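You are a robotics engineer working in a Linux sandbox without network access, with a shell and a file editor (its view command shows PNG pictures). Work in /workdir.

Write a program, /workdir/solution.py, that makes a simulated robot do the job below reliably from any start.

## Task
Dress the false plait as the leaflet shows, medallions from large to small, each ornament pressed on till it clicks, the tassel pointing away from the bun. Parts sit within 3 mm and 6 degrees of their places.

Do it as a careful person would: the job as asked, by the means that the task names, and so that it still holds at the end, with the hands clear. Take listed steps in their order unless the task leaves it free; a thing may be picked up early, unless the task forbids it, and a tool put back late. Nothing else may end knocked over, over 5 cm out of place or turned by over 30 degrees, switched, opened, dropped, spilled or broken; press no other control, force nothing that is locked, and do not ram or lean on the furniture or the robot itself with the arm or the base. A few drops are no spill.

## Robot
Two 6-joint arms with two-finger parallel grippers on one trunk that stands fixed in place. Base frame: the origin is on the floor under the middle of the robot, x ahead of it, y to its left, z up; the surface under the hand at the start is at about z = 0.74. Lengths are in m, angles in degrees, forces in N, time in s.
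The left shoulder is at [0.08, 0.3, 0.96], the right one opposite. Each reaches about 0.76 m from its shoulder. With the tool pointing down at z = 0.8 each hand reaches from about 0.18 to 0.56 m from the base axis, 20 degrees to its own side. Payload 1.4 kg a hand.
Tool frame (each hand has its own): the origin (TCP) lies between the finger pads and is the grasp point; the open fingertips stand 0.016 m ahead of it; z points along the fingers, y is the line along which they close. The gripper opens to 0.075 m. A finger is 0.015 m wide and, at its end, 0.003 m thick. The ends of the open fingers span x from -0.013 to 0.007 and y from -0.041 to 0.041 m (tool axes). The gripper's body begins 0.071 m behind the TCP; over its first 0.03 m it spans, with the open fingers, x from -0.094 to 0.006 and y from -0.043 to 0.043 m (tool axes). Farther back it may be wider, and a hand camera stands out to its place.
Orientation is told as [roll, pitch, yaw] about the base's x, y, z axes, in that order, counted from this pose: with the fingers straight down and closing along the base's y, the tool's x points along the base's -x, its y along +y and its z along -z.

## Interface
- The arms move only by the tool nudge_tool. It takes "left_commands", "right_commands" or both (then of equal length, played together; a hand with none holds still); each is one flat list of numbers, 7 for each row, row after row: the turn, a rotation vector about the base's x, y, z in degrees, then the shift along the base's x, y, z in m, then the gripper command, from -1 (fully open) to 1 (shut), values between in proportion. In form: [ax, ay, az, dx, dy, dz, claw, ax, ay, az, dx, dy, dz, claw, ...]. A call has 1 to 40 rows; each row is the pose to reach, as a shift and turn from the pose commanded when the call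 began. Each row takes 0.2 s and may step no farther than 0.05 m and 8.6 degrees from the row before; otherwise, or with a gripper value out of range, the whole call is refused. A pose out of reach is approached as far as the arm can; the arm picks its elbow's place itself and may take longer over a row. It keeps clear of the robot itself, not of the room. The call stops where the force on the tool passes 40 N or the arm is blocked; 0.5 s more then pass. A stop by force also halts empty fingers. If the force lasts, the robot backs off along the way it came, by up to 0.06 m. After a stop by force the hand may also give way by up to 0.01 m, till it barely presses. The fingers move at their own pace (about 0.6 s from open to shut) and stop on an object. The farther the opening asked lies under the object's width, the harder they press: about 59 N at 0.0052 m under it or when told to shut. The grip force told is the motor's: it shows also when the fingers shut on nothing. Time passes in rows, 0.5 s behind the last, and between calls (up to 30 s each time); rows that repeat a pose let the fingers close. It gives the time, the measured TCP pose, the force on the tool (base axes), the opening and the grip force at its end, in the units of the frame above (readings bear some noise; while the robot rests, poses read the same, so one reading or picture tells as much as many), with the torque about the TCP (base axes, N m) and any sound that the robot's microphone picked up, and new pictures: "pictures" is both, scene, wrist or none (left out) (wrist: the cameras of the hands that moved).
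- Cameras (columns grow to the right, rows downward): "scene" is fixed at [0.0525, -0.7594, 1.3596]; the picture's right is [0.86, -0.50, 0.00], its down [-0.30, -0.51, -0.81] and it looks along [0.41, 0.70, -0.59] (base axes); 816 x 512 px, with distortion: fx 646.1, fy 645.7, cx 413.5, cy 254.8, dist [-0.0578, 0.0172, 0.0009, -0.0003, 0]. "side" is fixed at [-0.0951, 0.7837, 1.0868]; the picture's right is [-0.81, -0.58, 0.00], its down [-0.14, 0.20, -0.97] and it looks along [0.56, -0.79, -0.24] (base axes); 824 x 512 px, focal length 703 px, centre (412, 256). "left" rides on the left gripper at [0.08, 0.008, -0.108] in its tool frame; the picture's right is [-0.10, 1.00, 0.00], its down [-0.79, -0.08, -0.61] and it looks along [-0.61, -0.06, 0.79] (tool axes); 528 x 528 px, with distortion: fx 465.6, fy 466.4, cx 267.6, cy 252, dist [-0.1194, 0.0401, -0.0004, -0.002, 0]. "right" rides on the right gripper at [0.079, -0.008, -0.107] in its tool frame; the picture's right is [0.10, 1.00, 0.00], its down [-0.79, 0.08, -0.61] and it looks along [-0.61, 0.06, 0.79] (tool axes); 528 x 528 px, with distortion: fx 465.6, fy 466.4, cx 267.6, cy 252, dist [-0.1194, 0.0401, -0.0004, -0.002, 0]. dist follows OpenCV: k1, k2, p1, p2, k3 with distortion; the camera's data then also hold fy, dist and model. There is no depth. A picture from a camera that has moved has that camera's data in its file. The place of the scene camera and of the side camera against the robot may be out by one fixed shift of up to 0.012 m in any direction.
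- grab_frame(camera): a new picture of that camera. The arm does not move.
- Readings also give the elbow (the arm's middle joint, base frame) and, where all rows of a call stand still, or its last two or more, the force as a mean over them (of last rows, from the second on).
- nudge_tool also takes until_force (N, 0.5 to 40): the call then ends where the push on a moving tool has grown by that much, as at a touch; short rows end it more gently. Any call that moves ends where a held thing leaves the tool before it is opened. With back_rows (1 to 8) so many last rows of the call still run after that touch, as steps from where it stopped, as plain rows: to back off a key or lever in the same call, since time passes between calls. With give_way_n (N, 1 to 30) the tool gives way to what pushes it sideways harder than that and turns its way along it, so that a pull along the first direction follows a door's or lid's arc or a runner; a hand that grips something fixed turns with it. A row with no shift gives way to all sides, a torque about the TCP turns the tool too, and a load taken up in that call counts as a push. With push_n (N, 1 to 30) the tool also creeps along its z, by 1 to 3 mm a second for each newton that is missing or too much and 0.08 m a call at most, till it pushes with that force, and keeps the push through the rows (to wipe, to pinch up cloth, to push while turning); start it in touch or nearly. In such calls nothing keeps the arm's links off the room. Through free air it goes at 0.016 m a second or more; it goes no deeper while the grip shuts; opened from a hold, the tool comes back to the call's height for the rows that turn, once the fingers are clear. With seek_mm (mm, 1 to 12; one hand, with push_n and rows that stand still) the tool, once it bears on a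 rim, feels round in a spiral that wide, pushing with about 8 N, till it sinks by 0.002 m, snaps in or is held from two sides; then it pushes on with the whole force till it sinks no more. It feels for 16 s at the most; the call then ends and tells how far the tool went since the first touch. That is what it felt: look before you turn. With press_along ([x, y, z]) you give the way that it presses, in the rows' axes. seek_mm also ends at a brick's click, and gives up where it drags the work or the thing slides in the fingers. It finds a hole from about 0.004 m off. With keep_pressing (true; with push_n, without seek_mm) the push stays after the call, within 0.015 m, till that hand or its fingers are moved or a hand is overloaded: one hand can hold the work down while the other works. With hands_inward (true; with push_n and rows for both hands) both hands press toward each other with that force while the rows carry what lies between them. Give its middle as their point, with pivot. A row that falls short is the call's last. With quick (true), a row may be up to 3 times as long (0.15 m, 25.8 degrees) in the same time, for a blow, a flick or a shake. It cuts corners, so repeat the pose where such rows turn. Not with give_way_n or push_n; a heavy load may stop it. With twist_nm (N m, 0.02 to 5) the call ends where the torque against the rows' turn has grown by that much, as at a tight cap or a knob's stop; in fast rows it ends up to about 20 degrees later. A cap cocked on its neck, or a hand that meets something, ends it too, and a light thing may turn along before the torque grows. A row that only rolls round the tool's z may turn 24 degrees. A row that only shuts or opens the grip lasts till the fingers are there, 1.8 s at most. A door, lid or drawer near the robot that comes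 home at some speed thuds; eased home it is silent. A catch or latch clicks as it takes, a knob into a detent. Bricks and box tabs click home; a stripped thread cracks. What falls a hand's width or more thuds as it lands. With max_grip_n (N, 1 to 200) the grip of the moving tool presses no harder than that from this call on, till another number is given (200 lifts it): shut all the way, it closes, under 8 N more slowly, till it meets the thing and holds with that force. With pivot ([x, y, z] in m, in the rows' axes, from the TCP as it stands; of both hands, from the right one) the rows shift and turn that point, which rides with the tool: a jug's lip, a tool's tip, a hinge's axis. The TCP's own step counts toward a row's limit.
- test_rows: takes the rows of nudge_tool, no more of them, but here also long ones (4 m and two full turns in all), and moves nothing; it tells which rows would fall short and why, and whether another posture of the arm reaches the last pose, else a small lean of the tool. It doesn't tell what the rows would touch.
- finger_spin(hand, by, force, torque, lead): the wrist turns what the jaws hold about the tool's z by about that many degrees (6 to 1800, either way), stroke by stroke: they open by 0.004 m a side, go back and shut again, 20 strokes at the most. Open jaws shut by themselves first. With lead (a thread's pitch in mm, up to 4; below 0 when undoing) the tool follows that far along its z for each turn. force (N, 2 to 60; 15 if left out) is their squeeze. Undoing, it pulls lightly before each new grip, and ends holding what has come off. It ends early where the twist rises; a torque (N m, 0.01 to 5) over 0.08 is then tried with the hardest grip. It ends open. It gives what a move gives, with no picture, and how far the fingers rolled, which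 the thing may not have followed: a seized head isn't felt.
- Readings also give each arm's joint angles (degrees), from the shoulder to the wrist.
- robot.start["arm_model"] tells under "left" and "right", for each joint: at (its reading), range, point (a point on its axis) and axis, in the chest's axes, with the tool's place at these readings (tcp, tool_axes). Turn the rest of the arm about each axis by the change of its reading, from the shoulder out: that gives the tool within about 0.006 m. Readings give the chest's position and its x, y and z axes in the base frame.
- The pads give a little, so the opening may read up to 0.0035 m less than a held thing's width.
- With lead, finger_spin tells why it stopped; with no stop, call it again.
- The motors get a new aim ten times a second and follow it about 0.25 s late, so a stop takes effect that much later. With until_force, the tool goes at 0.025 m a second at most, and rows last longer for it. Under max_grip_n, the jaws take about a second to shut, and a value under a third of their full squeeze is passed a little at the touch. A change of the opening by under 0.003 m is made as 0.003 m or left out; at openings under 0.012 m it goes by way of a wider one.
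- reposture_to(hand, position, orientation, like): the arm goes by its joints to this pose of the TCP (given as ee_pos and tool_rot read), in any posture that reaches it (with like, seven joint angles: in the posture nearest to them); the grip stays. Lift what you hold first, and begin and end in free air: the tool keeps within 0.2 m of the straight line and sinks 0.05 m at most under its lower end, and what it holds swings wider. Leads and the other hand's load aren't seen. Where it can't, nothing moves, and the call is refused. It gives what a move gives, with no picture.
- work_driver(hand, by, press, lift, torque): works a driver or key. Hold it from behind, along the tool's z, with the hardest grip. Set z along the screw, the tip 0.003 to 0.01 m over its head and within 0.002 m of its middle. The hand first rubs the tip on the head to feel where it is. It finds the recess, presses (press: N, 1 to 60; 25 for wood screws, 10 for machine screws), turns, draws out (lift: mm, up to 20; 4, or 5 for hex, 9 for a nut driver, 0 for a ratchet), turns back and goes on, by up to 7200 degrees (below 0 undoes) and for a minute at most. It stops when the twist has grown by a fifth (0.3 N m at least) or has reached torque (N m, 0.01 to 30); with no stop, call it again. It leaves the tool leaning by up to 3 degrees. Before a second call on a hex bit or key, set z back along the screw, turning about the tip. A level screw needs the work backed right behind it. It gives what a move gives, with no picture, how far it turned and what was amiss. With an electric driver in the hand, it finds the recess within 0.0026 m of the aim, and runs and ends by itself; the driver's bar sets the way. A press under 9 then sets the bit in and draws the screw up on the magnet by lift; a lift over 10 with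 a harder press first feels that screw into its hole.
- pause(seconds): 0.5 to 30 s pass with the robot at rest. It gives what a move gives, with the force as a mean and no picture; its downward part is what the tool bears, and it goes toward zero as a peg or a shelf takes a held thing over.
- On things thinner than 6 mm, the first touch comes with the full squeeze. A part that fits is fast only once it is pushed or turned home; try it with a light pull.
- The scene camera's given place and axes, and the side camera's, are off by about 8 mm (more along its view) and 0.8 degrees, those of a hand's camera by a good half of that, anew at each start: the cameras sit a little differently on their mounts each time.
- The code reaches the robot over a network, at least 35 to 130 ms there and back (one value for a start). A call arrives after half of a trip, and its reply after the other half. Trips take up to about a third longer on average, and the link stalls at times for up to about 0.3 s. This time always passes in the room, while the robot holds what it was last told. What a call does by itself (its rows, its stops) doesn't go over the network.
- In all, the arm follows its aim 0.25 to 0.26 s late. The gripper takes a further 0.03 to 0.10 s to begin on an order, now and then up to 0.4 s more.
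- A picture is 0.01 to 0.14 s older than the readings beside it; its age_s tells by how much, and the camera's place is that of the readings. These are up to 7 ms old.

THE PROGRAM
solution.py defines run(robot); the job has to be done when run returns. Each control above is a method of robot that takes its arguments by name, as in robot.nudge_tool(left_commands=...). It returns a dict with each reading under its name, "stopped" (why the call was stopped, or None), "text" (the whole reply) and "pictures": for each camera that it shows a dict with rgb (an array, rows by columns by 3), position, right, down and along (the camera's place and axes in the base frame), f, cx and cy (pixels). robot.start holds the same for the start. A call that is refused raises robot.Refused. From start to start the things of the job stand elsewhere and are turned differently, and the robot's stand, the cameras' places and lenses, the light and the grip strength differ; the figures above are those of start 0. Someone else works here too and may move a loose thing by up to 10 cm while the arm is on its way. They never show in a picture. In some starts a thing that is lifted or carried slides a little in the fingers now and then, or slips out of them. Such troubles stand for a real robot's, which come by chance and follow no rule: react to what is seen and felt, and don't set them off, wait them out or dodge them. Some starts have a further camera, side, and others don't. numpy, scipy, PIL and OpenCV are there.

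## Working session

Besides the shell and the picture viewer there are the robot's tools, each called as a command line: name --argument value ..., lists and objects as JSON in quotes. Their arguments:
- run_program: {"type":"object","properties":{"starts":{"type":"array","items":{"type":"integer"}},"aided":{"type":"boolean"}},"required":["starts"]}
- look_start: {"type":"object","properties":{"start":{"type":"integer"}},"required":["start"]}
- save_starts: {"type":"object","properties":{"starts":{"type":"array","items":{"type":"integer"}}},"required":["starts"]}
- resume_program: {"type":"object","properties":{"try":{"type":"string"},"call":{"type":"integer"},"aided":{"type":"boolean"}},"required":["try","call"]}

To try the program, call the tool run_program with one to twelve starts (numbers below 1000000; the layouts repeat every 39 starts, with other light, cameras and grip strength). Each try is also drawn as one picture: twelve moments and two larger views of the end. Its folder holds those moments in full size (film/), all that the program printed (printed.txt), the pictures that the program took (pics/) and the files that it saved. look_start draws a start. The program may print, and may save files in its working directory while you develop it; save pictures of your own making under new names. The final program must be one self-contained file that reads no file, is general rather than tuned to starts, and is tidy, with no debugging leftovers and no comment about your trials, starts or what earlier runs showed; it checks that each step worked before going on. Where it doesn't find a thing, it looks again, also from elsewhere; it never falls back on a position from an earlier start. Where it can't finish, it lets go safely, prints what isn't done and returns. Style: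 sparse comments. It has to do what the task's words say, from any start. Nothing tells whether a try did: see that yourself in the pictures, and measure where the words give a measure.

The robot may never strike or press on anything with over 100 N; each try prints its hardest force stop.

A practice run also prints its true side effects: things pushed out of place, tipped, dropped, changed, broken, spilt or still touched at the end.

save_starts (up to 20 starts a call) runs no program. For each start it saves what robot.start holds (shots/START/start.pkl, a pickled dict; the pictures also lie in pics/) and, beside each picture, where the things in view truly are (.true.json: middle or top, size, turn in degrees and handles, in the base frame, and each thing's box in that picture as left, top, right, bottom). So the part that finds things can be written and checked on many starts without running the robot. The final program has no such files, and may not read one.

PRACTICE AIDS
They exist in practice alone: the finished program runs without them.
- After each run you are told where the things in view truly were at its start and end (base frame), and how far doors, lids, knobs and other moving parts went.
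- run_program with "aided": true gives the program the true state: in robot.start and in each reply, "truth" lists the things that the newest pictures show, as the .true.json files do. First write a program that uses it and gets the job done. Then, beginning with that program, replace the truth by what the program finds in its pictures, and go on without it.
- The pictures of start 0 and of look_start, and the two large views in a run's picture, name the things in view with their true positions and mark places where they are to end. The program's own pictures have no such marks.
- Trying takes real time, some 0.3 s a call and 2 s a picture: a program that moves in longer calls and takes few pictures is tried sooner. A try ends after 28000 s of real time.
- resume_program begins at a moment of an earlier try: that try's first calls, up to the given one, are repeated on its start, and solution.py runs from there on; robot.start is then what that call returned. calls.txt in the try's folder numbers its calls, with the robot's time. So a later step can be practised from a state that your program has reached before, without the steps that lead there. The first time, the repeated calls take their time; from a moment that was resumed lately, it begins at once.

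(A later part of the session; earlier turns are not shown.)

```bash
cd /workdir; cat dev/src/20*
```

```text
# -------------------------------------------------------------------- vision

Edges = namedtuple("Edges", "points pixels normals")
Sighting = namedtuple("Sighting", "pose covariance support")


def camera_pose(picture):
    axes = np.transpose([picture[name] for name in ("right", "down", "along")])
    return Pose(picture["position"], turn(turn_vector(axes)))


class View:
    """A picture with its camera's pose; hidden pixels are NaN."""

    def __init__(self, picture, camera):
        self.rgb = picture["rgb"].astype(np.float32)
        self.camera = camera
        self.focal = np.array([picture["f"], picture.get("fy", picture["f"])])
        self.centre = np.array([picture["cx"], picture["cy"]])
        self.dist = np.array(picture.get("dist", np.zeros(5)), float)

    def project(self, points):
        local = (points - self.camera.p) @ self.camera.R
        depth = np.maximum(local[..., 2], 1e-3)
        x, y = local[..., 0] / depth, local[..., 1] / depth
        k1, k2, p1, p2, k3 = self.dist
        r = np.minimum(x * x + y * y, 2)
        a, b = np.clip(x, -2, 2), np.clip(y, -2, 2)
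        return np.stack([x * k + 2 * p1 * a * b + p2 * (r + 2 * a * a),
                         y * k + p1 * (r + 2 * b * b) + 2 * p2 * a * b], -1) * self.focal + self.centre

    def rays(self, pixels):
        raw = ((np.array(pixels, float) - self.centre) / self.focal).reshape(-1, 1, 2)
        flat = cv2.undistortPoints(raw, np.eye(3), self.dist)[:, 0]
        return np.c_[flat, np.ones(len(flat))] @ self.camera.R.T

    def on_plane(self, pixels, z):
        rays = self.rays(pixels)
        return self.camera.p + rays * (z - self.camera.p[2]) / np.minimum(rays[:, 2:], -1e-3)

    def scale(self, point):
        """Pixels per metre at a point."""
        return self.focal[0] / max((point - self.camera.p) @ self.camera.R[:, 2], 0.03)

    def at(self, pixels):
        pixels = np.clip(pixels, -9, 9999).astype(np.float32)
        grid = pixels.reshape(len(pixels), -1, 2)
        colours = cv2.remap(self.rgb, grid, None, cv2.INTER_LINEAR, borderValue=(np.nan,) * 3)
        return colours.reshape(pixels.shape[:-1] + (3,))

    def sample(self, points):
        return self.at(self.project(points))

    def hide(self, points):
        mask = np.zeros(self.rgb.shape[:2], np.uint8)
        outline = cv2.convexHull(np.clip(self.project(points), -3e3, 3e3).round().astype(np.int32))
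        cv2.fillConvexPoly(mask, outline, 1)
        self.rgb[mask > 0] = np.nan


def hue_and_saturation(rgb):
    hsv = cv2.cvtColor(np.nan_to_num(rgb).astype(np.float32).reshape(1, -1, 3), cv2.COLOR_RGB2HSV)
    hsv = hsv.reshape(rgb.shape)
    return (hsv[..., 0] + 60) % 360 - 60, hsv[..., 1]


def find_fingertips(view):
    """The shift of a hand camera on its mount, from the open fingers' outline, or None."""
    bright = view.rgb.max(-1)
    smooth = np.log(cv2.GaussianBlur(bright, (0, 0), 1.0) + 10)
    nominal = (FINGERTIP + [0, FULL_GAP / 2, 0]) * np.array([[1, -1, 1], [1, 1, 1]])
    tips = []
    for tip, hull in zip(view.project(nominal), finger_hulls(FULL_GAP)):
        corners = view.project(hull) - tip
        x, y = (tip - 60).round().astype(int)
        score, count = 0, 0
        for a, b, steps in ((5, 1, 8), (1, 0, 3), (0, 3, 8)):
            side = corners[b] - corners[a]
            out = unit(side[::-1] * [1, -1])
            out *= 3 * np.sign(out @ (corners[a] - corners.mean(0)))
            for spot in corners[a] + side * (np.arange(steps)[:, None] + 0.5) / steps:
                outside, inside = (smooth[y + v:y + v + 120, x + u:x + u + 120] for u, v in
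                                   np.round([spot + out, spot - out]).astype(int))
                score, count = score + np.tanh(2 * (outside - inside)), count + 1
        if score.max() < 0.55 * count:
            return None
        v, u = np.unravel_index(score.argmax(), score.shape)
        x, y = x + u - 10, y + v - 7
        patch = cv2.resize(bright[y:y + 20, x:x + 20], None, fx=5, fy=5, interpolation=cv2.INTER_CUBIC)
        dark = patch < (np.median(patch[55:90, 35:65]) + np.median(patch[:25])) / 2
        labels = cv2.connectedComponents(dark.astype(np.uint8))[1]
        rows, columns = np.nonzero(labels == labels[75, 50])
        top = rows.min()
        tips.append([x + (columns[rows < top + 25].mean() + 0.5) / 5 - 0.5, y + top / 5 - 0.5])
    rays = view.rays(tips)
    span = nominal[1] - nominal[0]
    depths = np.linalg.lstsq(rays.T * [-1, 1], span, rcond=None)[0]
    seen = view.camera.p + rays * depths[:, None]
    shift = (nominal - seen).mean(0)
    if np.linalg.norm(seen[1] - seen[0] - span) > 0.002 or np.linalg.norm(shift) > 0.025:
        return None
    return shift


def trace(view, pose, points, outward, reach, chroma=None):
    """Search across an outline for a fall in `chroma`, or without it for a row of pearls."""
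    along = np.cross(UP, outward) * 1e-4
    pixels = view.project(pose(points))
    tangents = unit(view.project(pose(points + along)) - pixels + 1e-12)
    normals = tangents[:, ::-1] * [1, -1]
    facing = ((view.project(pose(points + outward * 1e-4)) - pixels) * normals).sum(1)
    normals[facing < 0] *= -1
    half = 0 if chroma else int(round(2 * PEARL_RADIUS * view.scale(pose(points.mean(0)))))
    size = int(2 * reach) + 4
    steps = np.arange(-size - half, size + half + 1) / 2
    width = 1.5 if chroma else 0.4 * half
    grid = (pixels[:, None, None] + normals[:, None, None] * steps[:, None]
            + tangents[:, None, None] * np.linspace(-width, width, 5)[:, None, None])
    colours = view.at(grid)
    profile = (colours @ np.array(chroma) if chroma else colours.min(-1)).mean(1)
    fall = -gaussian_filter1d(profile, 1.2, order=1, axis=1, mode="nearest", truncate=2.5)
    if not chroma:
        fall = np.sqrt(np.maximum(-fall[:, :-2 * half], 0) * np.maximum(fall[:, 2 * half:], 0))
        steps = steps[half:-half]
    known, fall = np.isfinite(fall), np.nan_to_num(fall)
    best, peak = fall.argmax(1), fall.max(1)
    near = np.abs(steps - steps[best][:, None]) <= 1.5
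    weight = np.maximum(fall - 0.5 * peak[:, None], 0) * near
    offset = (weight * steps).sum(1) / (weight.sum(1) + 1e-9)
    good = (peak > 2) & (np.abs(offset) < reach) & known[:, size] & (known | ~near).all(1)
    return Edges(points[good], (pixels + normals * offset[:, None])[good], normals[good])


def adjust(pose, prior, spread, J, miss, weight):
    """One least-squares step; gives the new pose and its covariance."""
    stiffness = np.diag(1 / np.square(spread))
    covariance = np.linalg.inv(J.T * weight @ J + stiffness)
    step = -covariance @ (J.T @ (weight * miss) + stiffness @ (pose - prior))
    return pose.moved(step[:3], step[3:]), covariance


def fit(view, pose, prior, spread, edges, tolerance):
    """Robustly move `pose` so that its outline meets the edges."""
    points, pixels, normals = (np.concatenate(field) for field in zip(*edges))
    if len(points) < 8:
        return None

    def misses(trial):
        return ((view.project(trial(points)) - pixels) * normals).sum(1)

    for _ in range(6):
        miss = misses(pose)
        J = np.array([misses(pose.moved(d[:3], d[3:])) - miss for d in np.eye(6) * 1e-6]).T * 1e6
        pose, covariance = adjust(pose, prior, spread, J, miss, 3 / (1 + (miss / tolerance) ** 2) ** 2)
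    return Sighting(pose, covariance, int((np.abs(misses(pose)) < 1).sum()))


def ring_scores(view, plane, reach, radii):
    """A grid on the plane, and for each radius how much a bright ring surrounds colour there."""
    cell = 0.0007
    steps = np.arange(-reach - radii[-1] - 0.004, reach + radii[-1] + 0.004, cell)
    grid = plane(np.stack(np.broadcast_arrays(steps[:, None], steps, 0.0), -1))
    colours = cv2.GaussianBlur(view.sample(grid), (3, 3), 0.9)
    white = np.log(colours.min(-1) + 25)
    vivid = np.log(colours.max(-1) + 25) - white

    def shifted(image, by):
        matrix = np.float32([[1, 0, -by[1] / cell], [0, 1, -by[0] / cell]])
        return cv2.warpAffine(image, matrix, image.shape[::-1], flags=cv2.INTER_NEAREST)

    scores = np.zeros((len(radii),) + white.shape, np.float32)
    for way in spokes(24):
        inner = np.maximum(*(np.minimum(white - shifted(white, inset), shifted(vivid, inset) - vivid)
                             for inset in (-0.0021 * way, -0.0030 * way)))
        outer = 2 * (white - shifted(white, 0.0022 * way)) + 0.15
        evidence = np.clip(np.nan_to_num(np.minimum(inner, outer)), 0, 0.3) / (0.3 * 24)
        for score, radius in zip(scores, radii):
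            score += shifted(evidence, radius * way)
    return grid, scores


def harmonics(values):
    """Spectrum round a ring of samples, some of them hidden."""
    known = np.isfinite(values)
    if known.mean() < 0.3:
        return np.zeros(len(values), complex)
    centred = np.where(known, values - values[known].mean(), 0)
    return np.fft.fft(centred.reshape(len(values), -1).mean(1)).conj() / known.mean() / len(values)


def pearl_spectrum(view, pose, part):
    beads = view.sample(pose(spokes(192)[:, None] * (part.radius - PEARL_INSET + np.c_[[-6e-4, 0, 6e-4]])))
    return harmonics(beads.min(-1) / (beads.max(-1) + 5))


def face_yaw(view, pose, part):
    """How far the part is turned from `pose` about its own axis; None for a tassel without cones."""
    ring = part.radius - PEARL_INSET
    ways = spokes(180)[:, None]
    if part is MOON:
        face = view.sample(pose(ways * np.linspace(0.1, 0.7, 12)[:, None] * ring - 0.0006 * UP))
        return np.angle(-harmonics(face.min(-1))[1])
    face = view.sample(pose(ways * np.linspace(0.45, 0.72, 8)[:, None] * ring - 0.0004 * UP))
    gold = face[..., 0] if part.hues[1] > 100 else face[..., 1]
    folds = 12 if part is TASSEL else part.folds
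    yaw = np.angle(harmonics(gold / face.sum(-1).clip(1))[folds]) / folds
    if part is not TASSEL:
        return yaw
    yaws = yaw + np.arange(12) * np.pi / 6
    strands = circle(yaws[:, None, None] + STRANDS[:, None] + [-0.04, 0, 0.04]).reshape(12, -1, 1, 3)
    hue, saturation = hue_and_saturation(view.sample(pose(strands * np.c_[0.02:0.034:0.003] - 0.001 * UP)))
    tufts = view.sample(pose(strands * np.c_[0.043:0.05:0.003])).max(-1)
    cones = ((hue > 25) & (hue < 62) & (saturation > 0.55)).mean((1, 2))
    score = cones - (tufts > 0.55 * np.nanmedian(face.max(-1))).mean((1, 2))
    return yaws[score.argmax()] if score.max() > 0.2 else None


def has_colour(view, pose, part):
    ring = part.radius - PEARL_INSET
    face = view.sample(pose(spokes(48)[:, None] * np.linspace(0.5 * ring, ring - 0.0028, 4)[:, None]))
    face = face[np.isfinite(face[..., 0])]
    if len(face) < 50:
        return False
    chroma = np.ptp(face, axis=1)
    hue, saturation = hue_and_saturation(face[chroma >= np.median(chroma)].mean(0))
    return saturation > 0.25 and part.hues[0] < hue < part.hues[1]


def confirm_part(view, guess, part):
    """Fit the ring of pearls; their number and the enamel's colour must be the part's."""
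    ring, ways, pose = part.radius - PEARL_INSET, spokes(48), guess
    if not has_colour(view, guess, part):
        return None
    for reach, tolerance in ((0.002, 3.0), (0.0015, 2.0), (0.001, 1.5), (0.0008, 1.2)):
        edges = trace(view, pose, ways * ring, ways, reach * view.scale(pose.p))
        sighting = fit(view, pose, guess, [0.02] * 3 + [0.1, 0.1, 0.001], [edges], tolerance)
        if sighting is None:
            return None
        pose = sighting.pose
    whole = sighting.support >= max(22, 36 * np.isfinite(view.sample(pose(ways * ring))).mean())
    if not whole or 16 + np.abs(pearl_spectrum(view, pose, part))[16:48].argmax() != part.pearls:
        return None
    yaw = face_yaw(view, pose, part)
    return None if yaw is None else match_face(view, pose @ level([0, 0, 0], yaw), part)


def find_parts(view, plane, reach, parts):
    """The parts whose faces lie near `plane`, within `reach` of its origin."""
    rings = [part.radius - PEARL_INSET for part in parts]
    radii = np.arange(0.88 * min(rings), 1.13 * max(rings), 0.0006)
    grid, scores = ring_scores(view, plane, reach, radii)
    found = {}
    for part, ring in zip(parts, rings):
        fitting = np.abs(radii / ring - 1) < 0.13
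        best = scores[fitting].max(0)
        peaks = np.argwhere((best == maximum_filter(best, 5)) & (best > 0.2))
        for i, j in sorted(peaks, key=lambda peak: -best[tuple(peak)])[:25]:
            radius = radii[fitting][scores[fitting, i, j].argmax()]
            guess = Pose(view.camera.p + (grid[i, j] - view.camera.p) * ring / radius, plane.R)
            sighting = confirm_part(view, guess, part)
            if sighting:
                found[part] = sighting
                break
    return found


def paint_face(part, spots, slant):
    """Where rim, enamel and inlay show at spots of a face (complex, in mm) seen along `slant`."""
    radius, ring = 1000 * part.radius, 1000 * (part.radius - PEARL_INSET)

    def raised(height):
        return spots + height * slant

    def dome(offset, size):
        behind = np.minimum((offset * slant.conj()).real, 0)
        return np.abs(offset) ** 2 - behind ** 2 / (1 + np.abs(slant) ** 2) < size ** 2

    def nearest_spoke(count):
        angle = np.angle(raised(0.36))
        return np.exp(1j * (angle - wrap(angle, 2 * np.pi / count)))

    enamel = np.abs(spots) < radius - 4.2
    rim = ~enamel * (1 - 0.9 * dome(spots * (1 - ring / np.abs(spots)), 1.3))
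    if part is MOON:
        slices = raised(np.linspace(0.1, 1.1, 3)[:, None, None])
        crescent = ((np.abs(slices) < 8.65) & (np.abs(slices - 3.75) > 6.65)).any(0)
        return rim, enamel & ~crescent, crescent
    inlay = np.abs(raised(0.55)) < 0.316 * radius
    if part.folds == 8:
        gem = raised(0.36) - 0.624 * ring * nearest_spoke(8)
        inlay |= (np.abs(gem) < 0.107 * radius + 0.55) & ~dome(gem, 0.107 * radius - 0.22)
    else:
        inlay |= (np.abs((raised(0.36) / nearest_spoke(12)).imag) < 0.76) & enamel
    inlay &= ~dome(raised(0.45), min(3.4, 0.177 * radius))
    return rim, enamel & ~inlay, inlay


class Face:
    """A part's face as it should look near `pose`, to be compared with the picture's chroma."""

    def __init__(self, view, pose, part, blur):
        self.view, self.blur, self.cell = view, blur, part.radius / 36
        steps = (np.arange(216) - 107.5) * self.cell / 3
        spots = steps[:, None] + 1j * steps
        eye = pose.inverse()(view.camera.p)
        slant = (complex(*eye[:2]) - spots) / max(eye[2], 0.01)
        layers = np.dstack(paint_face(part, 1000 * spots, slant)).astype(np.float32)
        layers = cv2.GaussianBlur(layers, (0, 0), 2)[1::3, 1::3]
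        self.spots, self.slant = spots[1::3, 1::3], slant[1::3, 1::3]
        self.points = np.dstack([self.spots.real, self.spots.imag, np.zeros(self.spots.shape)])
        shading = [layers[..., :2] * self.points[..., [axis]] / part.radius for axis in (0, 1)]
        off_ring = (np.abs(self.spots) - part.radius + PEARL_INSET) / 0.002
        pearls = np.exp(1j * part.pearls * np.angle(self.spots) - off_ring ** 2) * (blur < 2.5)
        self.layers = np.dstack([layers, *shading, pearls.real, pearls.imag, np.ones(self.spots.shape)])
        self.inside = np.abs(self.spots - 0.0005 * self.slant) < part.radius - 0.0006

    def improve(self, pose, prior):
        """Slide the face into place; its support is the share of the picture that it explains."""
        for _ in range(4):
            colours = self.view.sample(pose(self.points))
            chroma = colours @ [[1, 0.5], [-1, 0.5], [0, -1]] / np.sqrt(colours.mean(-1, keepdims=True) / 130 + 0.23)
            known = np.isfinite(chroma[..., 0]) & self.inside
            if known.sum() < 0.45 * self.inside.sum():
                return None
            stack = np.where(known[..., None], np.dstack([chroma, self.layers]), 0)
            stack = cv2.GaussianBlur(stack.astype(np.float32), (0, 0), self.blur)
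            seen, basis = np.split(stack / stack[..., -1:].clip(1e-3), [2], -1)
            mixing = np.linalg.pinv(basis[known].astype(float))
            drawn = basis @ (mixing @ seen[known])
            miss = (seen - drawn)[known]
            score = 1 - miss.var(0).sum() / (seen[known].var(0).sum() + 1e-9)

            slant, spots = self.slant[known], self.spots[known]
            flows = np.broadcast_arrays(1, 1j, -slant, -slant * spots.imag, slant * spots.real, 1j * spots)
            flows = np.stack(flows, -1)[:, None] @ np.kron(np.eye(2), pose.R.T)
            dx, dy = np.gradient(drawn, self.cell, axis=(0, 1))
            J = (dx[known, :, None] * flows.real + dy[known, :, None] * flows.imag).reshape(-1, 12)
            J = (J - basis[known] @ (mixing @ J)).reshape(-1, 6)
            weight = 1 / (30 * self.blur ** 2 * (miss.var() + miss ** 2 / 4) + 1e-3)
            pose, covariance = adjust(pose, prior, [0.01] * 3 + [0.1, 0.1, 0.2], J, miss.ravel(), weight.ravel())
        return Sighting(pose, covariance, score)


def match_face(view, guess, part, doubt=0.0):
    """The exact pose of a face that lies within `doubt` above or below the guess in the picture."""
    poses = [guess.moved(view.camera.R[:, 1] * by) for by in np.arange(-doubt, doubt + 1e-4, 0.002)]
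    for blur, kept in ((3, 4), (2, 1), (1.1, 1)):
        face = Face(view, poses[0], part, blur)
        sightings = sorted(filter(None, (face.improve(pose, guess) for pose in poses)), key=lambda s: -s.support)
        if not sightings:
            return None
        poses = [sighting.pose for sighting in sightings[:kept]]
    best = sightings[0]
    if part is MOON:
        yaw = np.angle(pearl_spectrum(view, best.pose, part)[part.pearls]) / part.pearls
        best = best._replace(pose=best.pose @ level([0, 0, 0], yaw))
    return best if best.support > 0.65 else None


def hair_half_width(x):
    return np.interp(x, [-0.216, -0.205, -0.18, -0.14, -0.118, -0.108, 0.15, 0.159],
                     [0, 0.038, 0.055, 0.055, 0.042, 0.028, 0.015, 0], left=-1, right=-1)


def plait_edges(view, pose, dressed, reach):
    """Bare pads and their pins, the pearls of mounted parts, and the felt's border."""
    eye = pose.inverse()(view.camera.p)
    edges = []
    for part in PARTS:
        stud = np.array([*part.stud, 0])
        if part in dressed:
            ring = seat(part)(spokes(24) * (part.radius - PEARL_INSET))
            edges.append(trace(view, pose, ring, spokes(24), reach))
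            continue
        away = np.arctan2(*(stud - eye)[1::-1])
        rim = circle(away + np.radians(np.r_[-85:-24:10, 25:86:10]))
        pin = circle(away + np.radians(np.r_[110:251:28]))
        points = stud + np.vstack([rim * PAD_RADIUS, pin * PIN_RADIUS])
        edges.append(trace(view, pose, points, np.vstack([rim, -pin]), reach, PAD_CHROMA[part.pad]))
    border = [(x, y * FELT_HALF[1], 0, y) for x in np.arange(-0.21, 0.211, 0.007) for y in (-1, 1)]
    border += [(x * FELT_HALF[0], y, x, 0) for y in np.arange(-0.049, 0.05, 0.007) for x in (-1, 1)]
    points = np.array([(x, y, FELT_Z - PAD_Z) for x, y, _, _ in border])
    outward = np.array([(x, y, 0.0) for _, _, x, y in border])
    sight = points + (eye - points) / (eye - points)[:, 2:] * np.linspace(0, 0.02, 5)[:, None, None]
    clear = (np.abs(sight[..., 1]) > hair_half_width(sight[..., 0]) + 0.004).all(0)
    return edges, trace(view, pose, points[clear], outward[clear], 1.5 * reach, (-0.3, 0, 1))


def plait_likeness(view, pose, dressed):
    """How much each visible spot looks like the plait at `pose`: dark hair, pale felt, coloured studs."""
    x = np.arange(-0.2, 0.135, 0.008)
    hair = np.array([(a, side * 0.8 * hair_half_width(a), -0.007) for a in x for side in (-1, 1)])
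    for part in dressed:
        hair = hair[np.linalg.norm(hair[:, :2] - part.stud, axis=1) > part.radius + 0.004]
    felt = np.array([(a, side * 0.047, FELT_Z - PAD_Z) for a in x[12:] + 0.02 for side in (-1, 1)])
    votes = [(105 - view.sample(pose(hair)).max(-1)) / 25, (view.sample(pose(felt)).min(-1) - 75) / 25]
    for part in PARTS:
        spots = spokes(10) * 0.0065 + [*part.stud, 0]
        if part in dressed:
            spots = seat(part)(spokes(10) * (part.radius - 0.005))
        votes.append(view.sample(pose(spots)) @ PAD_CHROMA[part.pad] / 15 - 1)
    votes = np.concatenate(votes).clip(-1, 1)
    return votes[np.isfinite(votes)]


def plait_guesses(view, expected, dressed):
    """Poses that put studs of the right colour on the coloured spots in the picture."""
    hue, saturation = hue_and_saturation(cv2.GaussianBlur(view.rgb, (3, 3), 1))
    vivid = (saturation > 0.4) & (np.ptp(view.rgb, axis=-1) > 35)
    matches = []
    for colour, low, high in (("red", -25, 10), ("green", 95, 170), ("blue", 205, 255)):
        mask = (vivid & (hue > low) & (hue < high)).astype(np.uint8)
        mask = cv2.morphologyEx(mask, cv2.MORPH_CLOSE, np.ones((5, 5)))
        _, _, stats, centres = cv2.connectedComponentsWithStats(mask)
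        for index in 1 + np.argsort(-stats[1:, 4])[:7]:
            for part in PARTS:
                spot = view.on_plane(centres[index], PAD_Z + FACE_HEIGHT * (part in dressed))[0]
                if (part.pad == colour and stats[index, 4] > 120
                        and np.linalg.norm(spot - view.camera.p) < 0.5):
                    matches.append((np.array([*part.stud, FACE_HEIGHT * (part in dressed)]), spot))
    guesses = []
    if expected is not None:
        guesses += [expected] + [expected.moved(spot - expected(stud)) for stud, spot in matches]
    for (stud, spot), (other_stud, other_spot) in combinations(matches, 2):
        model, seen = complex(*(other_stud - stud)[:2]), complex(*(other_spot - spot)[:2])
        if abs(seen) > 0.02 and 0.85 < abs(model / seen) < 1.15:
            guess = level([0, 0, 0], np.angle(seen / model))
            spot = view.camera.p + (spot - view.camera.p) * abs(model / seen)
            guesses.append(guess.moved(spot - guess(stud)))
    return guesses


def find_plait(view, expected, dressed):
    guesses = plait_guesses(view, expected, dressed)
    ranked = sorted(guesses, key=lambda guess: -plait_likeness(view, guess, dressed).sum())
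    best = None
    for guess in guesses[:expected is not None] + ranked[:4]:
        pose = guess
        for reach, tolerance in ((9, 7.0), (6, 4.0), (4, 2.0), (2.5, 1.2), (2, 1.0)):
            studs, border = plait_edges(view, pose, dressed, reach)
            sighting = fit(view, pose, guess, [0.01] * 3 + [0.03] * 3, studs + [border], tolerance)
            if sighting is None:
                break
            pose = sighting.pose
        else:
            votes = plait_likeness(view, pose, dressed)
            unmoved = expected is not None and np.linalg.norm((pose - expected) * [1, 1, 1, 0.2, 0.2, 0.2]) < 0.025
            convincing = (sum(len(edges.points) for edges in studs) >= 14 and pose.tilt < 0.2
                          and sighting.support >= (22 if unmoved else 70) and votes.sum() > 5 + 0.25 * len(votes))
            if convincing and (best is None or sighting.support > best.support):
                best = sighting
    return best
```

```bash
cd /workdir; cat dev/src/30* dev/src/40*
```

```text
# ---------------------------------------------------------------------- arms

JOINT_SIGNS = {"left": [-1, 1, 1, 1, 1, 1], "right": [1, 1, 1, 1, -1, -1]}
JOINT_STIFFNESS = np.array([80.0, 80, 80, 10, 10, 10])


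class Arm:
    """One arm, driven by its joints so that their friction and reading errors can be made up for."""

    def __init__(self, robot, side, offsets):
        self.robot, self.side, self.offsets = robot, side, offsets
        self.opening = FULL_GAP
        self.load = self.hold = self.taken_at = None
        self.clicked = False
        self.read(robot.start)
        self.aim = self.q
        self.first_picture = self.picture()
        self.given_mount = forward(side, self.q)[0].inverse() @ camera_pose(self.first_picture)
        self.mount = self.given_mount

    def read(self, reply):
        angles = reply[f"{self.side}_tool_rot"]
        axes = Rotation.from_euler("xyz", angles, degrees=True).as_matrix() @ TOOL_DOWN
        self.q = inverse(self.side, Pose(reply[f"{self.side}_ee_pos"], axes))
        self.reply, self.gap = reply, reply[f"{self.side}_finger_gap"]
        self.clicked |= any(sound in str(reply.get("heard")) for sound in ("snap", "click"))

    @property
    def tool(self):
        return forward(self.side, self.q + self.offsets)[0]

    def jacobian(self, at):
        return jacobian(at, *forward(self.side, self.q + self.offsets)[1:])

    def joints(self, goal):
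        return inverse(self.side, goal) - self.offsets

    def slack(self, q, way):
        """How far each joint trails its command when it moves this way; more so under load."""
        _, points, _ = forward(self.side, q)
        shoulder, elbow = np.linalg.norm((points[5] - points[1:3])[:, :2], axis=1)
        forth = [0.58, 0.55 + 2.3 * shoulder, 0.28 + 2 * elbow, 1.3, 1.08, 1.03]
        back = [0.56, 1.05 + 1.35 * shoulder, 1.07, 1.3, 1.1, 1.03]
        return way * np.radians(np.where(way > 0, forth, back))

    def picture(self):
        return self.robot.grab_frame(camera=self.side)["pictures"][self.side]

    def look(self):
        picture = self.picture()
        self.q = inverse(self.side, camera_pose(picture) @ self.given_mount.inverse())
        view = View(picture, self.tool @ self.mount)
        for hull in finger_hulls(self.gap):
            view.hide(self.tool(hull))
        if self.load:
            self.see_load(view)
        return view

    def see_load(self, view):
        """Measure how the part sits in the fingers, then hide it from the view."""
        expected = self.tool @ self.hold
        sighting = match_face(view, expected, self.load, 0.008) if self.grips() else None
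        if sighting is None:
            raise Setback(f"the {self.load.name} does not sit in the fingers")
        # The fingers' shadow spoils the range, which therefore counts only as far as the part has slid.
        ray, change = unit(sighting.pose.p - view.camera.p), sighting.pose.p - expected.p
        slide = np.linalg.norm(np.cross(change, ray))
        pose = sighting.pose.moved(-0.9 / (1 + (slide / 0.002) ** 2) * (change @ ray) * ray)
        self.hold = self.tool.inverse() @ pose
        if np.linalg.norm(self.hold(-0.004 * UP) - PINCH) > 0.003 + 0.25 * self.load.radius:
            raise Setback(f"the {self.load.name} is held too near its edge")
        for x, y, top, radius in bulk(self.load):
            rim = spokes(24) * (radius + 0.001)
            view.hide(pose(np.vstack([rim + [x, y, top], rim + [x, y, -FACE_HEIGHT]])))

    def calibrate(self):
        """Find how the camera sits on its mount, with the fingers against changing backgrounds."""
        picture = dict(self.first_picture)
        for lean in (0.9, 0.6, 1.1):
            self.go(Pose([0.4, 1.2 * SHOULDER_Y[self.side], 1.0], hand_axes(0, lean)))
            picture["rgb"] = np.maximum(picture["rgb"], self.picture()["rgb"])
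            shift = find_fingertips(View(picture, self.given_mount))
            if shift is not None:
                self.mount = self.given_mount.moved(shift)
                return

    def send(self, aims, **options):
        """Command these joint angles, one set a row; gives the reason if the arm was stopped."""
        fine = []
        for before, after in zip([self.aim] + aims, aims):
            step = (forward(self.side, after)[0] - forward(self.side, before)[0]).reshape(2, 3)
            count = int(max(np.linalg.norm(step, axis=1) / [0.047, 0.145])) + 1
            fine += list(np.linspace(before, after, count + 1)[1:])
        for first in range(0, len(fine), 40):
            origin, rows = forward(self.side, self.aim)[0], []
            for aim in fine[first:first + 40]:
                step = forward(self.side, aim)[0] - origin
                rows += map(float, [*np.degrees(step[3:]), *step[:3], 1 - 2 * self.opening / FULL_GAP])
            try:
                self.read(self.robot.nudge_tool(**{f"{self.side}_commands": rows}, **options))
            except self.robot.Refused as refusal:
                return str(refusal)
            if self.reply["stopped"]:
                self.aim = self.q
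                return self.reply["stopped"]
            self.aim = aim
            if "out of reach" in self.reply["text"]:
                self.aim = self.q
                self.relax()
                return "a pose was out of reach"
        return None

    def relax(self):
        """Command the pose that the arm is in, so that it stops pushing."""
        for _ in range(2):
            q, (position, orientation, like) = self.q, (
                self.reply[f"{self.side}_{name}"] for name in ("ee_pos", "tool_rot", "joint angles"))
            try:
                self.read(self.robot.reposture_to(hand=self.side, position=position,
                                                  orientation=orientation, like=like))
                self.aim = q
            except self.robot.Refused:
                print("Relax refused")
                if self.aim is not q:
                    self.send(list(np.linspace(self.aim, q, 5)))

    def move(self, aims):
        stopped = self.send(aims)
        if stopped:
            raise Setback(stopped)

    def follow(self, path):
        """Lead each joint along the path by its slack."""
        way, aims = np.zeros(6), [self.q]
        for before, after in zip([self.q] + path, path):
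            way = np.clip(way + (after - before) / np.radians(0.15), -1, 1)
            aims.append(after + self.slack(after, way))
        self.move(aims + [aims[-1]] * 2 + [path[-1]])

    def go(self, *goals, step=0.025):
        path, here = [], self.tool
        for goal in goals:
            first, last = (np.r_[pose.p, hand_angles(pose.R)] for pose in (here, goal))
            count = max(np.linalg.norm(goal.p - here.p) / step, np.linalg.norm((last - first)[3:]) / 0.075)
            for spot in np.linspace(first, last, int(count) + 2)[1:]:
                path.append(self.joints(Pose(spot[:3], hand_axes(*spot[3:]))))
            here = goal
        self.follow(path)

    def settle(self, goal, point, tries):
        """Tap the shoulder and the wrist, which stick least, till a point of the tool is at its goal."""
        boost = np.zeros(6)
        for _ in range(tries):
            miss = np.r_[goal(point) - self.tool(point), (goal - self.tool)[5]]
            miss *= np.abs(miss) > [0, 0, 0.0012, 0.015]
            if np.linalg.norm(miss) < 0.0009:
                return
            miss[2] = max(miss[2], -0.003)
            change = np.zeros(6)
            change[[1, 3, 4, 5]] = np.linalg.solve(self.jacobian(self.tool(point))[[0, 1, 2, 5]][:, [1, 3, 4, 5]], miss)
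            way, before = np.sign(change) * (np.abs(change) > 0.002), self.q
            self.move([before + 1.4 * self.slack(before, way) + 2.2 * change.clip(-0.016, 0.016) + way * boost, before])
            boost += 0.005 * (way != 0) * ((self.q - before) * way < 0.3 * np.abs(change)) * (boost < 0.012)

    def press(self, goal, most):
        """Go down to goal and push the held part straight down till it clicks."""
        lead = self.slack(self.q, np.clip(np.linalg.solve(self.jacobian(goal.p), -np.eye(6)[2]), -1, 1))
        home = self.joints(goal) + lead
        per_newton = -self.jacobian(goal(self.hold.p))[2] / JOINT_STIFFNESS
        for forces in np.split(np.arange(most + 1), range(10, most, 3)):
            if self.clicked or self.send(list(home + forces[:, None] * per_newton)):
                break
        self.relax()
        return self.clicked

    def seek(self, force):
        """Feel round for the stud under the held part, then push."""
        self.send([self.aim] * 3, push_n=force, seek_mm=5, press_along=[0, 0, -1])
        self.relax()
        return self.clicked

    def grips(self):
        return -0.004 < self.gap - 2 * self.load.radius < 0.001

    def take(self, part, pose):
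        self.load, self.hold, self.taken_at = part, self.tool.inverse() @ pose, self.tool
        self.hold.p[1] = 0
        self.opening, self.clicked = 0, False
        self.move([self.aim] * 3)
        if not self.grips():
            raise Setback(f"the fingers did not close on the {part.name}")

    def let_go(self):
        self.opening = max(2 * self.load.radius, self.gap) + 0.007
        self.load = None
        self.send([self.aim] * 3)
        self.go(self.tool.moved(0.015 * UP), self.tool.moved(0.05 * UP), step=0.008)

# ----------------------------------------------------------------------- map

class Map:
    """A Kalman filter over the errors of the joint readings and each thing's x, y, z and yaw."""

    def __init__(self):
        self.slots = {thing: 12 + 4 * index + np.arange(4) for index, thing in enumerate([PLAIT] + PARTS)}
        self.slots.update(left=np.arange(6), right=6 + np.arange(6))
        self.state = np.zeros(12 + 4 * (1 + len(PARTS)))
        self.offsets = {"left": self.state[:6], "right": self.state[6:12]}
        self.covariance = np.eye(len(self.state)) * np.radians(1.8) ** 2
        self.tilts, self.last_joints = {}, {}

    def __contains__(self, thing):
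        return thing in self.tilts

    def __getitem__(self, thing):
        *p, yaw = self.state[self.slots[thing]]
        return level(p, yaw).moved(spin=self.tilts[thing])

    def loosen(self, thing, spread):
        slots = self.slots[thing]
        self.covariance[slots, slots] += np.square(spread)

    def put(self, thing, pose, z=None, tilt=(0, 0, 0)):
        """Start afresh on a thing; z is its height if that is known."""
        slots = self.slots[thing]
        self.state[slots] = *pose.p[:2], z or pose.p[2], pose.yaw
        self.covariance[slots] = self.covariance[:, slots] = 0
        self.loosen(thing, [0.05, 0.05, 0.001 if z else 0.05, 0.3])
        self.tilts[thing] = tilt

    def usual_height(self, thing, pose):
        if thing is PLAIT:
            return PAD_Z
        on_board = (np.abs(self[PLAIT].inverse()(pose.p)[:2]) < FELT_HALF + 0.005).all()
        return FACE_HEIGHT + (FELT_Z if on_board else TRAY_Z)

    def see(self, arm, thing, sighting):
        pose = sighting.pose
        if thing is not PLAIT:
            change = self[thing if thing in self else PLAIT].yaw - pose.yaw
            pose = pose @ level([0, 0, 0], change - wrap(change, 2 * np.pi / thing.folds))
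        travel = np.abs(arm.q - self.last_joints.get(arm.side, arm.q))
        self.last_joints[arm.side] = arm.q
        self.loosen(arm.side, 0.001 + 0.006 * travel + 0.004 * travel.max())

        camera = arm.tool @ arm.mount
        ray = camera.R @ [0, -0.25, 1] if thing is PLAIT else pose.p - camera.p
        ray *= (pose.p[2] - camera.p[2]) / ray[2]
        doubt = ray @ ray * (0.3 if thing is PLAIT else 1)
        noise = np.diag([0.0001 + 0.008 * ray @ ray] * 3 + [0.003 + 0.3 * doubt] * 3) ** 2
        noise[:3, :3] += np.outer(unit(ray), unit(ray)) * (0.1 * doubt) ** 2
        lever = np.eye(6)
        lever[:3, 3:] = np.cross(pose.p - camera.p - ray, np.eye(3))
        noise = sighting.covariance + lever @ noise @ lever.T
        H = np.zeros((6, len(self.state)))
        H[:, self.slots[arm.side]] = arm.jacobian(pose.p)
        H[[0, 1, 2, 5], self.slots[thing]] = -1
        usual = self.usual_height(thing, pose)
        for afresh, z in ((thing not in self, usual), (True, usual), (True, None)):
            if afresh:
                self.put(thing, pose, z)
            self.tilts[thing] = (0, 0, 0)
            miss, weight = self[thing] - pose, np.linalg.inv(H @ self.covariance @ H.T + noise)
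            if miss @ weight @ miss < 35:
                gain = self.covariance @ H.T @ weight
                self.state += gain @ miss
                self.covariance -= gain @ H @ self.covariance
                self.covariance = (self.covariance + self.covariance.T) / 2
                return
        if thing is PLAIT:
            raise Setback("the plait does not seem to lie flat")
        self.put(thing, pose, None, (pose - level(pose.p, pose.yaw))[3:])
```

```bash
cd /workdir; cat dev/src/50* dev/src/60*
```

```text
# ------------------------------------------------------------------ planning

Move = namedtuple("Move", "arm grasp rest")
GRASP_YAWS, GRASP_LEANS = np.radians(np.arange(0, 360, 15)), np.radians([4, 12, 20, 27, 34, 41])
TIP_ROOM = 0.002
TRAVEL_Z = 0.825
HAND_POINTS = np.array([(x, side * y, z) for side in (-1, 0, 1) for x, y, z in (
    (0.0, 0.04, 0.015), (-0.065, 0.05, -0.064), (-0.094, 0.045, -0.071), (-0.094, 0.05, -0.11),
    (0.006, 0.06, -0.065), (0.055, 0.033, -0.12), (0.105, 0.033, -0.09), (0.11, 0.033, -0.125))])


def grasp_pose(yaw, lean):
    """The tool in a part's frame, its fingertips just above the part's foot."""
    axes = hand_axes(yaw, lean)
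    lowest = (FINGER_HULLS[0] @ axes[2]).min()
    return Pose([*-(axes @ PINCH)[:2], TIP_ROOM - FACE_HEIGHT - lowest], axes)


GRASPS = [grasp_pose(yaw, lean) for yaw in GRASP_YAWS for lean in GRASP_LEANS]


class Planner:
    """Rates hand poses for reach and room, and picks arms, grasps, resting places and routes."""

    def __init__(self, arms, places):
        self.arms, self.map = arms, places
        self.leaflet = (0.375, 0.0, np.inf)

    def note_surroundings(self):
        """The leaflet leans back from just behind the plait's board; other work stands beyond the trays."""
        x, y, _ = self.map[PLAIT].p
        self.leaflet = (x + 0.075, y, 0.25)

    def leaflet_room(self, points):
        foot, middle, half_width = self.leaflet
        x, y, z = np.transpose(points)
        return np.max([0.88 * (foot - x) + 0.47 * (z - TABLE_Z), np.abs(y - middle) - half_width, z - 1.02], 0)

    def strain(self, arm, goal, push=0.0):
        """How awkward a pose is for the arm; infinite where it can't be had."""
        q = inverse(arm.side, goal)
        tool, points, axes = forward(arm.side, q)
        told = q - arm.offsets
        bend = min(q[2], told[2]) + np.angle(FOREARM)
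        if bend < 0.3 or (told < JOINT_LIMITS[0] + 0.1).any() or (told > JOINT_LIMITS[1] - 0.1).any():
            return np.inf
        told -= push * jacobian(tool.p, points, axes)[2] / JOINT_STIFFNESS
        x, y, z = forward(arm.side, told)[0](arm.given_mount.p)
        trunk = min(max(x - 0.19, z - 0.86), np.hypot(x - 0.06, abs(y) - 0.3) - 0.1, np.hypot(x, y) - 0.15)
        hand = tool(HAND_POINTS)
        room = min(trunk, self.leaflet_room(hand).min(), self.leaflet_room(points[3:]).min() - 0.045)
        if room < 0 or hand[hand[:, 2].argsort()[3], 2] < TABLE_Z + 0.015:
            return np.inf
        aside = np.abs(hand[:, 1] - self.leaflet[1]).max()
        excess = np.maximum([(0.03 - room) / 0.02, (aside - 0.5) / 0.02, (0.9 - bend) / 0.35], 0)
        return excess @ excess + (q[4] / 0.6) ** 2 + (q[5] / 1.7) ** 4

    def obstacles(self, part):
        """Upright cylinders for the hair and the other parts, as x, y, top and radius."""
        x = np.arange(-0.115, 0.15, 0.008)
        hair = np.vstack([np.c_[x, 0 * x, 0 * x - 0.003, hair_half_width(x + 0.007)], [-0.162, 0, -0.003, 0.056]])
        things = [(self.map[PLAIT], hair)]
        things += [(self.map[other], bulk(other)) for other in PARTS if other in self.map and other is not part]
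        return np.vstack([np.c_[pose(discs[:, :3]), discs[:, 3]] for pose, discs in things])

    def costs(self, part, pose, spare, push=0.0):
        """For each arm and grasp, the cost of holding the part at pose and opening by `spare` a side."""
        discs = np.vstack([self.obstacles(part), np.c_[pose(bulk(part)[1:, :3]), bulk(part)[1:, 3]]])
        fingers = np.vstack([hull for gap in (0, spare) for hull in finger_hulls(2 * (part.radius + gap))[:2]])
        costs = np.full((len(self.arms), len(GRASPS)), np.inf)
        for index, grasp in enumerate(GRASPS):
            goal = pose @ grasp
            points = goal(np.vstack([fingers, HAND_POINTS[HAND_POINTS[:, 2] < 0]]))[:, None]
            apart = np.linalg.norm(points[..., :2] - discs[:, :2], axis=-1) - discs[:, 3]
            room = np.maximum(apart, 3 * (points[..., 2] - discs[:, 2])).min()
            lean = np.arccos(-goal.R[2, 2])
            cost = (max(0.008 - room, 0) / 0.004) ** 3 + ((lean - 0.3) / 0.25) ** 2
            costs[:, index] = [cost + self.strain(arm, goal, push) for arm in self.arms]
        return costs

    def rests(self, part):
        """Places on the felt, on the robot's side of the braid, where a round part can lie."""
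        plait = self.map[PLAIT]
        near = -np.sign(plait.R[0, 1])
        spots = [(x, near * (hair_half_width(x) + part.radius + 0.007)) for x in np.arange(-0.06, 0.15, 0.03)]
        spots = [(x, near * max(abs(y), 0.044)) for x, y in spots if abs(y) < 0.053] + [(0.19, 0)]
        return [plait @ Pose([x, y, FELT_Z - PAD_Z + FACE_HEIGHT]) for x, y in spots if part is not TASSEL]

    def plan(self, part, failed):
        """The next carry of a part: to its stud, or first to a rest from which it can get there."""
        pick = self.costs(part, self.map[part], 0.009)
        for grasp in failed:
            pick += [3 * (np.linalg.norm(grasp - other) < 0.4) for other in GRASPS]
        mount = self.costs(part, self.map[PLAIT] @ seat(part), 0.003, push=25)
        options = [(pick + mount, None)]
        for rest in self.rests(part) if options[0][0].min() > 4 else []:
            there = self.costs(part, rest, 0.009)
            for steps in range(0, len(GRASP_YAWS), 2):
                turned = np.roll(there, -steps * len(GRASP_LEANS), 1)
                options.append((pick + turned + (turned + mount).min() + 4,
                                rest @ level([0, 0, 0], GRASP_YAWS[steps])))
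        costs, rest = min(options, key=lambda option: option[0].min())
        if np.isinf(costs.min()):
            raise Setback(f"no hand can bring the {part.name} to its stud")
        arm, grasp = np.unravel_index(costs.argmin(), costs.shape)
        return Move(self.arms[arm], GRASPS[grasp], rest)

    def vantage(self, spot, distance, arms):
        """The arm and tool pose that best show a spot from this distance, or None."""
        options = []
        for arm, yaw, lean in product(arms, np.arange(-1.2, 1.21, 0.2), np.arange(-0.3, 0.61, 0.15)):
            axes = hand_axes(yaw, lean)
            goal = Pose(spot - axes @ arm.mount([0, -0.17 * distance, distance]), axes)
            options.append((self.strain(arm, goal) + (lean / 0.3) ** 2 + yaw ** 2, arm, goal))
        cost, arm, goal = min(options, key=lambda option: option[0])
        return (arm, goal) if np.isfinite(cost) else None

    def route(self, here, goal):
        """Poses that lead to goal above the work and round the leaflet."""
        first, last = (pose.moved(UP * max(TRAVEL_Z - pose.p[2], 0)) for pose in (here, goal))
        if np.linalg.norm((goal - here) * [1, 1, 0, 0.05, 0.05, 0.05]) < 0.02:
            return [goal]
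        wanted = min(0.03, *(self.leaflet_room(pose(HAND_POINTS)).min() - 0.002 for pose in (first, last)))
        for limit in np.arange(max(first.p[0], last.p[0]), 0.2, -0.02):
            way = [first, *(pose.moved([min(limit - pose.p[0], 0), 0, 0]) for pose in (first, last)), last]
            swept = [np.linspace(a(HAND_POINTS), b(HAND_POINTS), 20) for a, b in zip(way, way[1:])]
            if self.leaflet_room(np.reshape(swept, (-1, 3))).min() > wanted:
                return way + [goal]
        return [first, last, goal]


# ------------------------------------------------------------------- the job

FOOT = -FACE_HEIGHT * UP
PRESS_FORCE = 27


class Job:
    def __init__(self, robot):
        self.map = Map()
        self.arms = [Arm(robot, side, self.map.offsets[side]) for side in SHOULDER_Y]
        self.planner = Planner(self.arms, self.map)
        self.dressed, self.lost = [], {PLAIT, *PARTS}
        self.busy = set(self.arms)

    def travel(self, arm, goal, step=0.025):
        for other in self.busy - {arm}:
            self.park(other)
        self.busy.add(arm)
        arm.go(*self.planner.route(arm.tool, goal), step=step)

    def park(self, arm):
        home = Pose([0.3, 1.25 * SHOULDER_Y[arm.side], 0.95], hand_axes(0, 0.1))
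        arm.go(*self.planner.route(arm.tool, home))
        self.busy.discard(arm)

    # Looking

    def note(self, arm, view, sightings):
        to_camera = view.camera.inverse()
        for thing, sighting in sightings.items():
            self.map.see(arm, thing, sighting._replace(pose=view.camera @ to_camera @ sighting.pose))
            view.camera = arm.tool @ arm.mount
            self.lost.discard(thing)

    def see_plait(self, arm, view):
        self.lost.add(PLAIT)
        sighting = find_plait(view, self.map[PLAIT] if PLAIT in self.map else None, self.dressed)
        if sighting:
            self.note(arm, view, {PLAIT: sighting})
        return PLAIT not in self.lost

    def see_part(self, arm, view, part):
        self.lost.add(part)
        expected = self.map[part]
        sighting = find_parts(view, expected, 0.05, [part]).get(part) or match_face(view, expected, part, 0.008)
        if sighting:
            self.note(arm, view, {part: sighting})
        return part not in self.lost

    def views(self, spots, distance, arms=None):
        for spot in spots:
            vantage = self.planner.vantage(np.array(spot), distance, arms or self.arms)
            if vantage:
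                self.travel(*vantage)
                yield vantage[0], vantage[0].look(), spot

    def search_plait(self, distance=0.38, arms=None):
        spots = [(x, y, PAD_Z) for y in (0.05, -0.1, 0.2, -0.25) for x in (0.4, 0.5)]
        if PLAIT in self.map:
            spots = [self.map[PLAIT]([x, 0, 0]) for x in (0, -0.1, 0.1)] + spots
        if not any(self.see_plait(arm, view) for arm, view, _ in self.views(spots, distance, arms)):
            raise Setback("the plait was not found")

    def survey(self):
        """Let both hands see the plait, so that they agree on where things are."""
        for arm in self.arms:
            arm.calibrate()
        self.search_plait()
        self.planner.note_surroundings()
        for arm in self.arms:
            for _, view, _ in self.views([self.map[PLAIT].p + [0, 0.3 * SHOULDER_Y[arm.side], 0]], 0.26, [arm]):
                self.see_plait(arm, view)

    def search(self, part):
        x, y, _ = self.map[PLAIT].p
        z = TRAY_Z + FACE_HEIGHT
        spots = [(x + ahead, y + side * 0.36, z) for ahead in (0.06, 0.16, -0.03) for side in (-1, 1)]
        spots += [(x + ahead, y + aside, z) for aside in (-0.48, -0.2, 0, 0.2, 0.48) for ahead in (-0.06, 0.08)]
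        if part in self.map:
            last = self.map[part].p
            spots = sorted(spots + [(*last[:2], z)], key=lambda spot: np.linalg.norm(spot - last))
        for distance in (0.3, 0.24):
            for arm, view, spot in self.views(spots, distance):
                wanted = [other for other in PARTS if other in self.lost]
                self.note(arm, view, find_parts(view, level(spot), 0.16, wanted))
                if part not in self.lost:
                    return
        raise Setback(f"the {part.name} was not found")

    # Handling

    def pick(self, arm, part, grasp, spare=0.008):
        arm.opening = 2 * (part.radius + spare)
        planned = self.map[part]
        self.travel(arm, (planned @ grasp).moved(0.07 * UP))
        for height in (0.03, 0.014):
            if not self.see_part(arm, arm.look(), part):
                raise Setback(f"the {part.name} is not where it was")
            if np.linalg.norm((self.map[part] - planned) * [1, 1, 0.5, 0.1, 0.1, 0.06]) > 0.025:
                raise Setback(f"the {part.name} has moved")
            goal = self.map[part] @ grasp
            arm.go(goal.moved(height * UP), step=0.012)
        arm.settle(goal.moved(UP * (arm.tool - goal)[2]), PINCH, 2)
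        arm.go(goal.moved(0.002 * UP), step=0.005)
        arm.settle(goal, PINCH, 6)
        arm.take(part, self.map[part])

    def bring(self, arm, place, push=0):
        """Hold the part just over a place in the plait's frame; gives the tool's pose down there."""
        def goal():
            pose = self.map[PLAIT] @ place @ arm.hold.inverse()
            if np.isinf(self.planner.strain(arm, pose, push)):
                raise Setback(f"the {arm.load.name} can't be set down with this hold")
            return pose

        back = unit(goal().R[:, 0] * [1, 1, 0])
        self.travel(arm, goal().moved(0.05 * UP + 0.025 * back))
        for _ in range(5):
            if not self.see_plait(arm, arm.look()):
                self.search_plait(0.24, [arm])
            hover = goal().moved(0.03 * UP + 0.005 * back)
            if np.linalg.norm((hover - arm.tool) * [1, 1, 1, 0.15, 0.15, 0.15]) < 0.012:
                arm.go(goal().moved(0.01 * UP), step=0.006)
                arm.look()
                arm.settle(goal().moved(0.0065 * UP), arm.hold(FOOT), 8)
                return goal()
            self.travel(arm, hover, step=0.012)
        raise Setback("the plait could not be made out from close by")

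    def lay(self, arm, goal):
        arm.go(goal.moved(-0.002 * UP), step=0.004)
        self.release(arm)

    def release(self, arm):
        self.map.put(arm.load, arm.tool @ arm.hold)
        arm.let_go()

    def put_back(self, arm):
        """Free the hand: what it still holds goes back where it was picked up."""
        if arm.load and arm.grips():
            goal = self.map[arm.load] @ arm.hold.inverse()
            if np.isinf(self.planner.strain(arm, goal)):
                goal = arm.taken_at.moved(0.006 * UP)
            with suppress(Setback):
                self.travel(arm, goal.moved(0.012 * UP))
                self.lay(arm, goal)
        if arm.load:
            self.lost.add(arm.load)
            self.release(arm)

    def mount(self, arm, part):
        for _ in range(2):
            goal = self.bring(arm, seat(part), PRESS_FORCE)
            arm.settle(goal.moved(0.001 * UP), arm.hold(FOOT), 5)
            self.map.loosen(PLAIT, [0.002, 0.002, 0, 0.01])
            if arm.press(goal, PRESS_FORCE) or arm.seek(PRESS_FORCE) or arm.press(arm.tool, PRESS_FORCE + 3):
                self.dressed.append(part)
                self.release(arm)
                return
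        raise Setback(f"the {part.name} did not click")

    def misfit(self, arm, part):
        """How far a mounted part is seen to be shifted and turned from its place."""
        views = self.views([self.map[PLAIT](seat(part).p + [x, 0, 0]) for x in (0, 0.04)], 0.24, [arm])
        for view in chain([arm.look()], (view for _, view, _ in views)):
            if self.see_plait(arm, view) and self.see_part(arm, view, part):
                miss = self.map[part] - self.map[PLAIT] @ seat(part)
                shift, twist = np.hypot(*miss[:2]), wrap(miss[5], 2 * np.pi / part.folds)
                if shift < 0.003 and abs(twist) < 0.05:
                    break
        if self.lost & {PLAIT, part}:
            raise Setback(f"the {part.name} clicked but can't be seen on its stud")
        return shift, twist

    def straighten(self, arm, part, grasp):
        """A mounted part still turns on its stud."""
        for _ in range(3):
            shift, twist = self.misfit(arm, part)
            if abs(twist) < 0.05:
                return
            self.pick(arm, part, grasp, spare=0.004)
            goal = self.map[part].moved(spin=-twist * UP) @ arm.hold.inverse()
            arm.go(goal)
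            arm.relax()
            self.release(arm)
        raise Setback(f"the {part.name} would not turn straight")

    def dress(self, part):
        failed = []
        for _ in range(10):
            if PLAIT in self.lost:
                self.search_plait()
            if part in self.lost:
                self.search(part)
            arm, grasp, rest = self.planner.plan(part, failed)
            try:
                self.pick(arm, part, grasp)
                if rest:
                    self.lay(arm, self.bring(arm, self.map[PLAIT].inverse() @ rest))
                else:
                    self.mount(arm, part)
            except Setback:
                failed.append(grasp)
                self.put_back(arm)
            if part in self.dressed:
                return self.straighten(arm, part, grasp)
        raise Setback(f"the {part.name} would not go on")

    def clear_hands(self):
        for arm in list(self.busy):
            with suppress(Setback):
                if arm.load:
                    arm.let_go()
            with suppress(Setback):
                self.park(arm)


def run(robot):
    job = Job(robot)
    try:
        job.survey()
        for part in PARTS:
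            job.dress(part)
    except Setback as setback:
        missing = [part.name for part in PARTS if part not in job.dressed]
        print(f"Not finished: {setback}. Not pressed on: {', '.join(missing) or 'none'}.")
    job.clear_hands()
```

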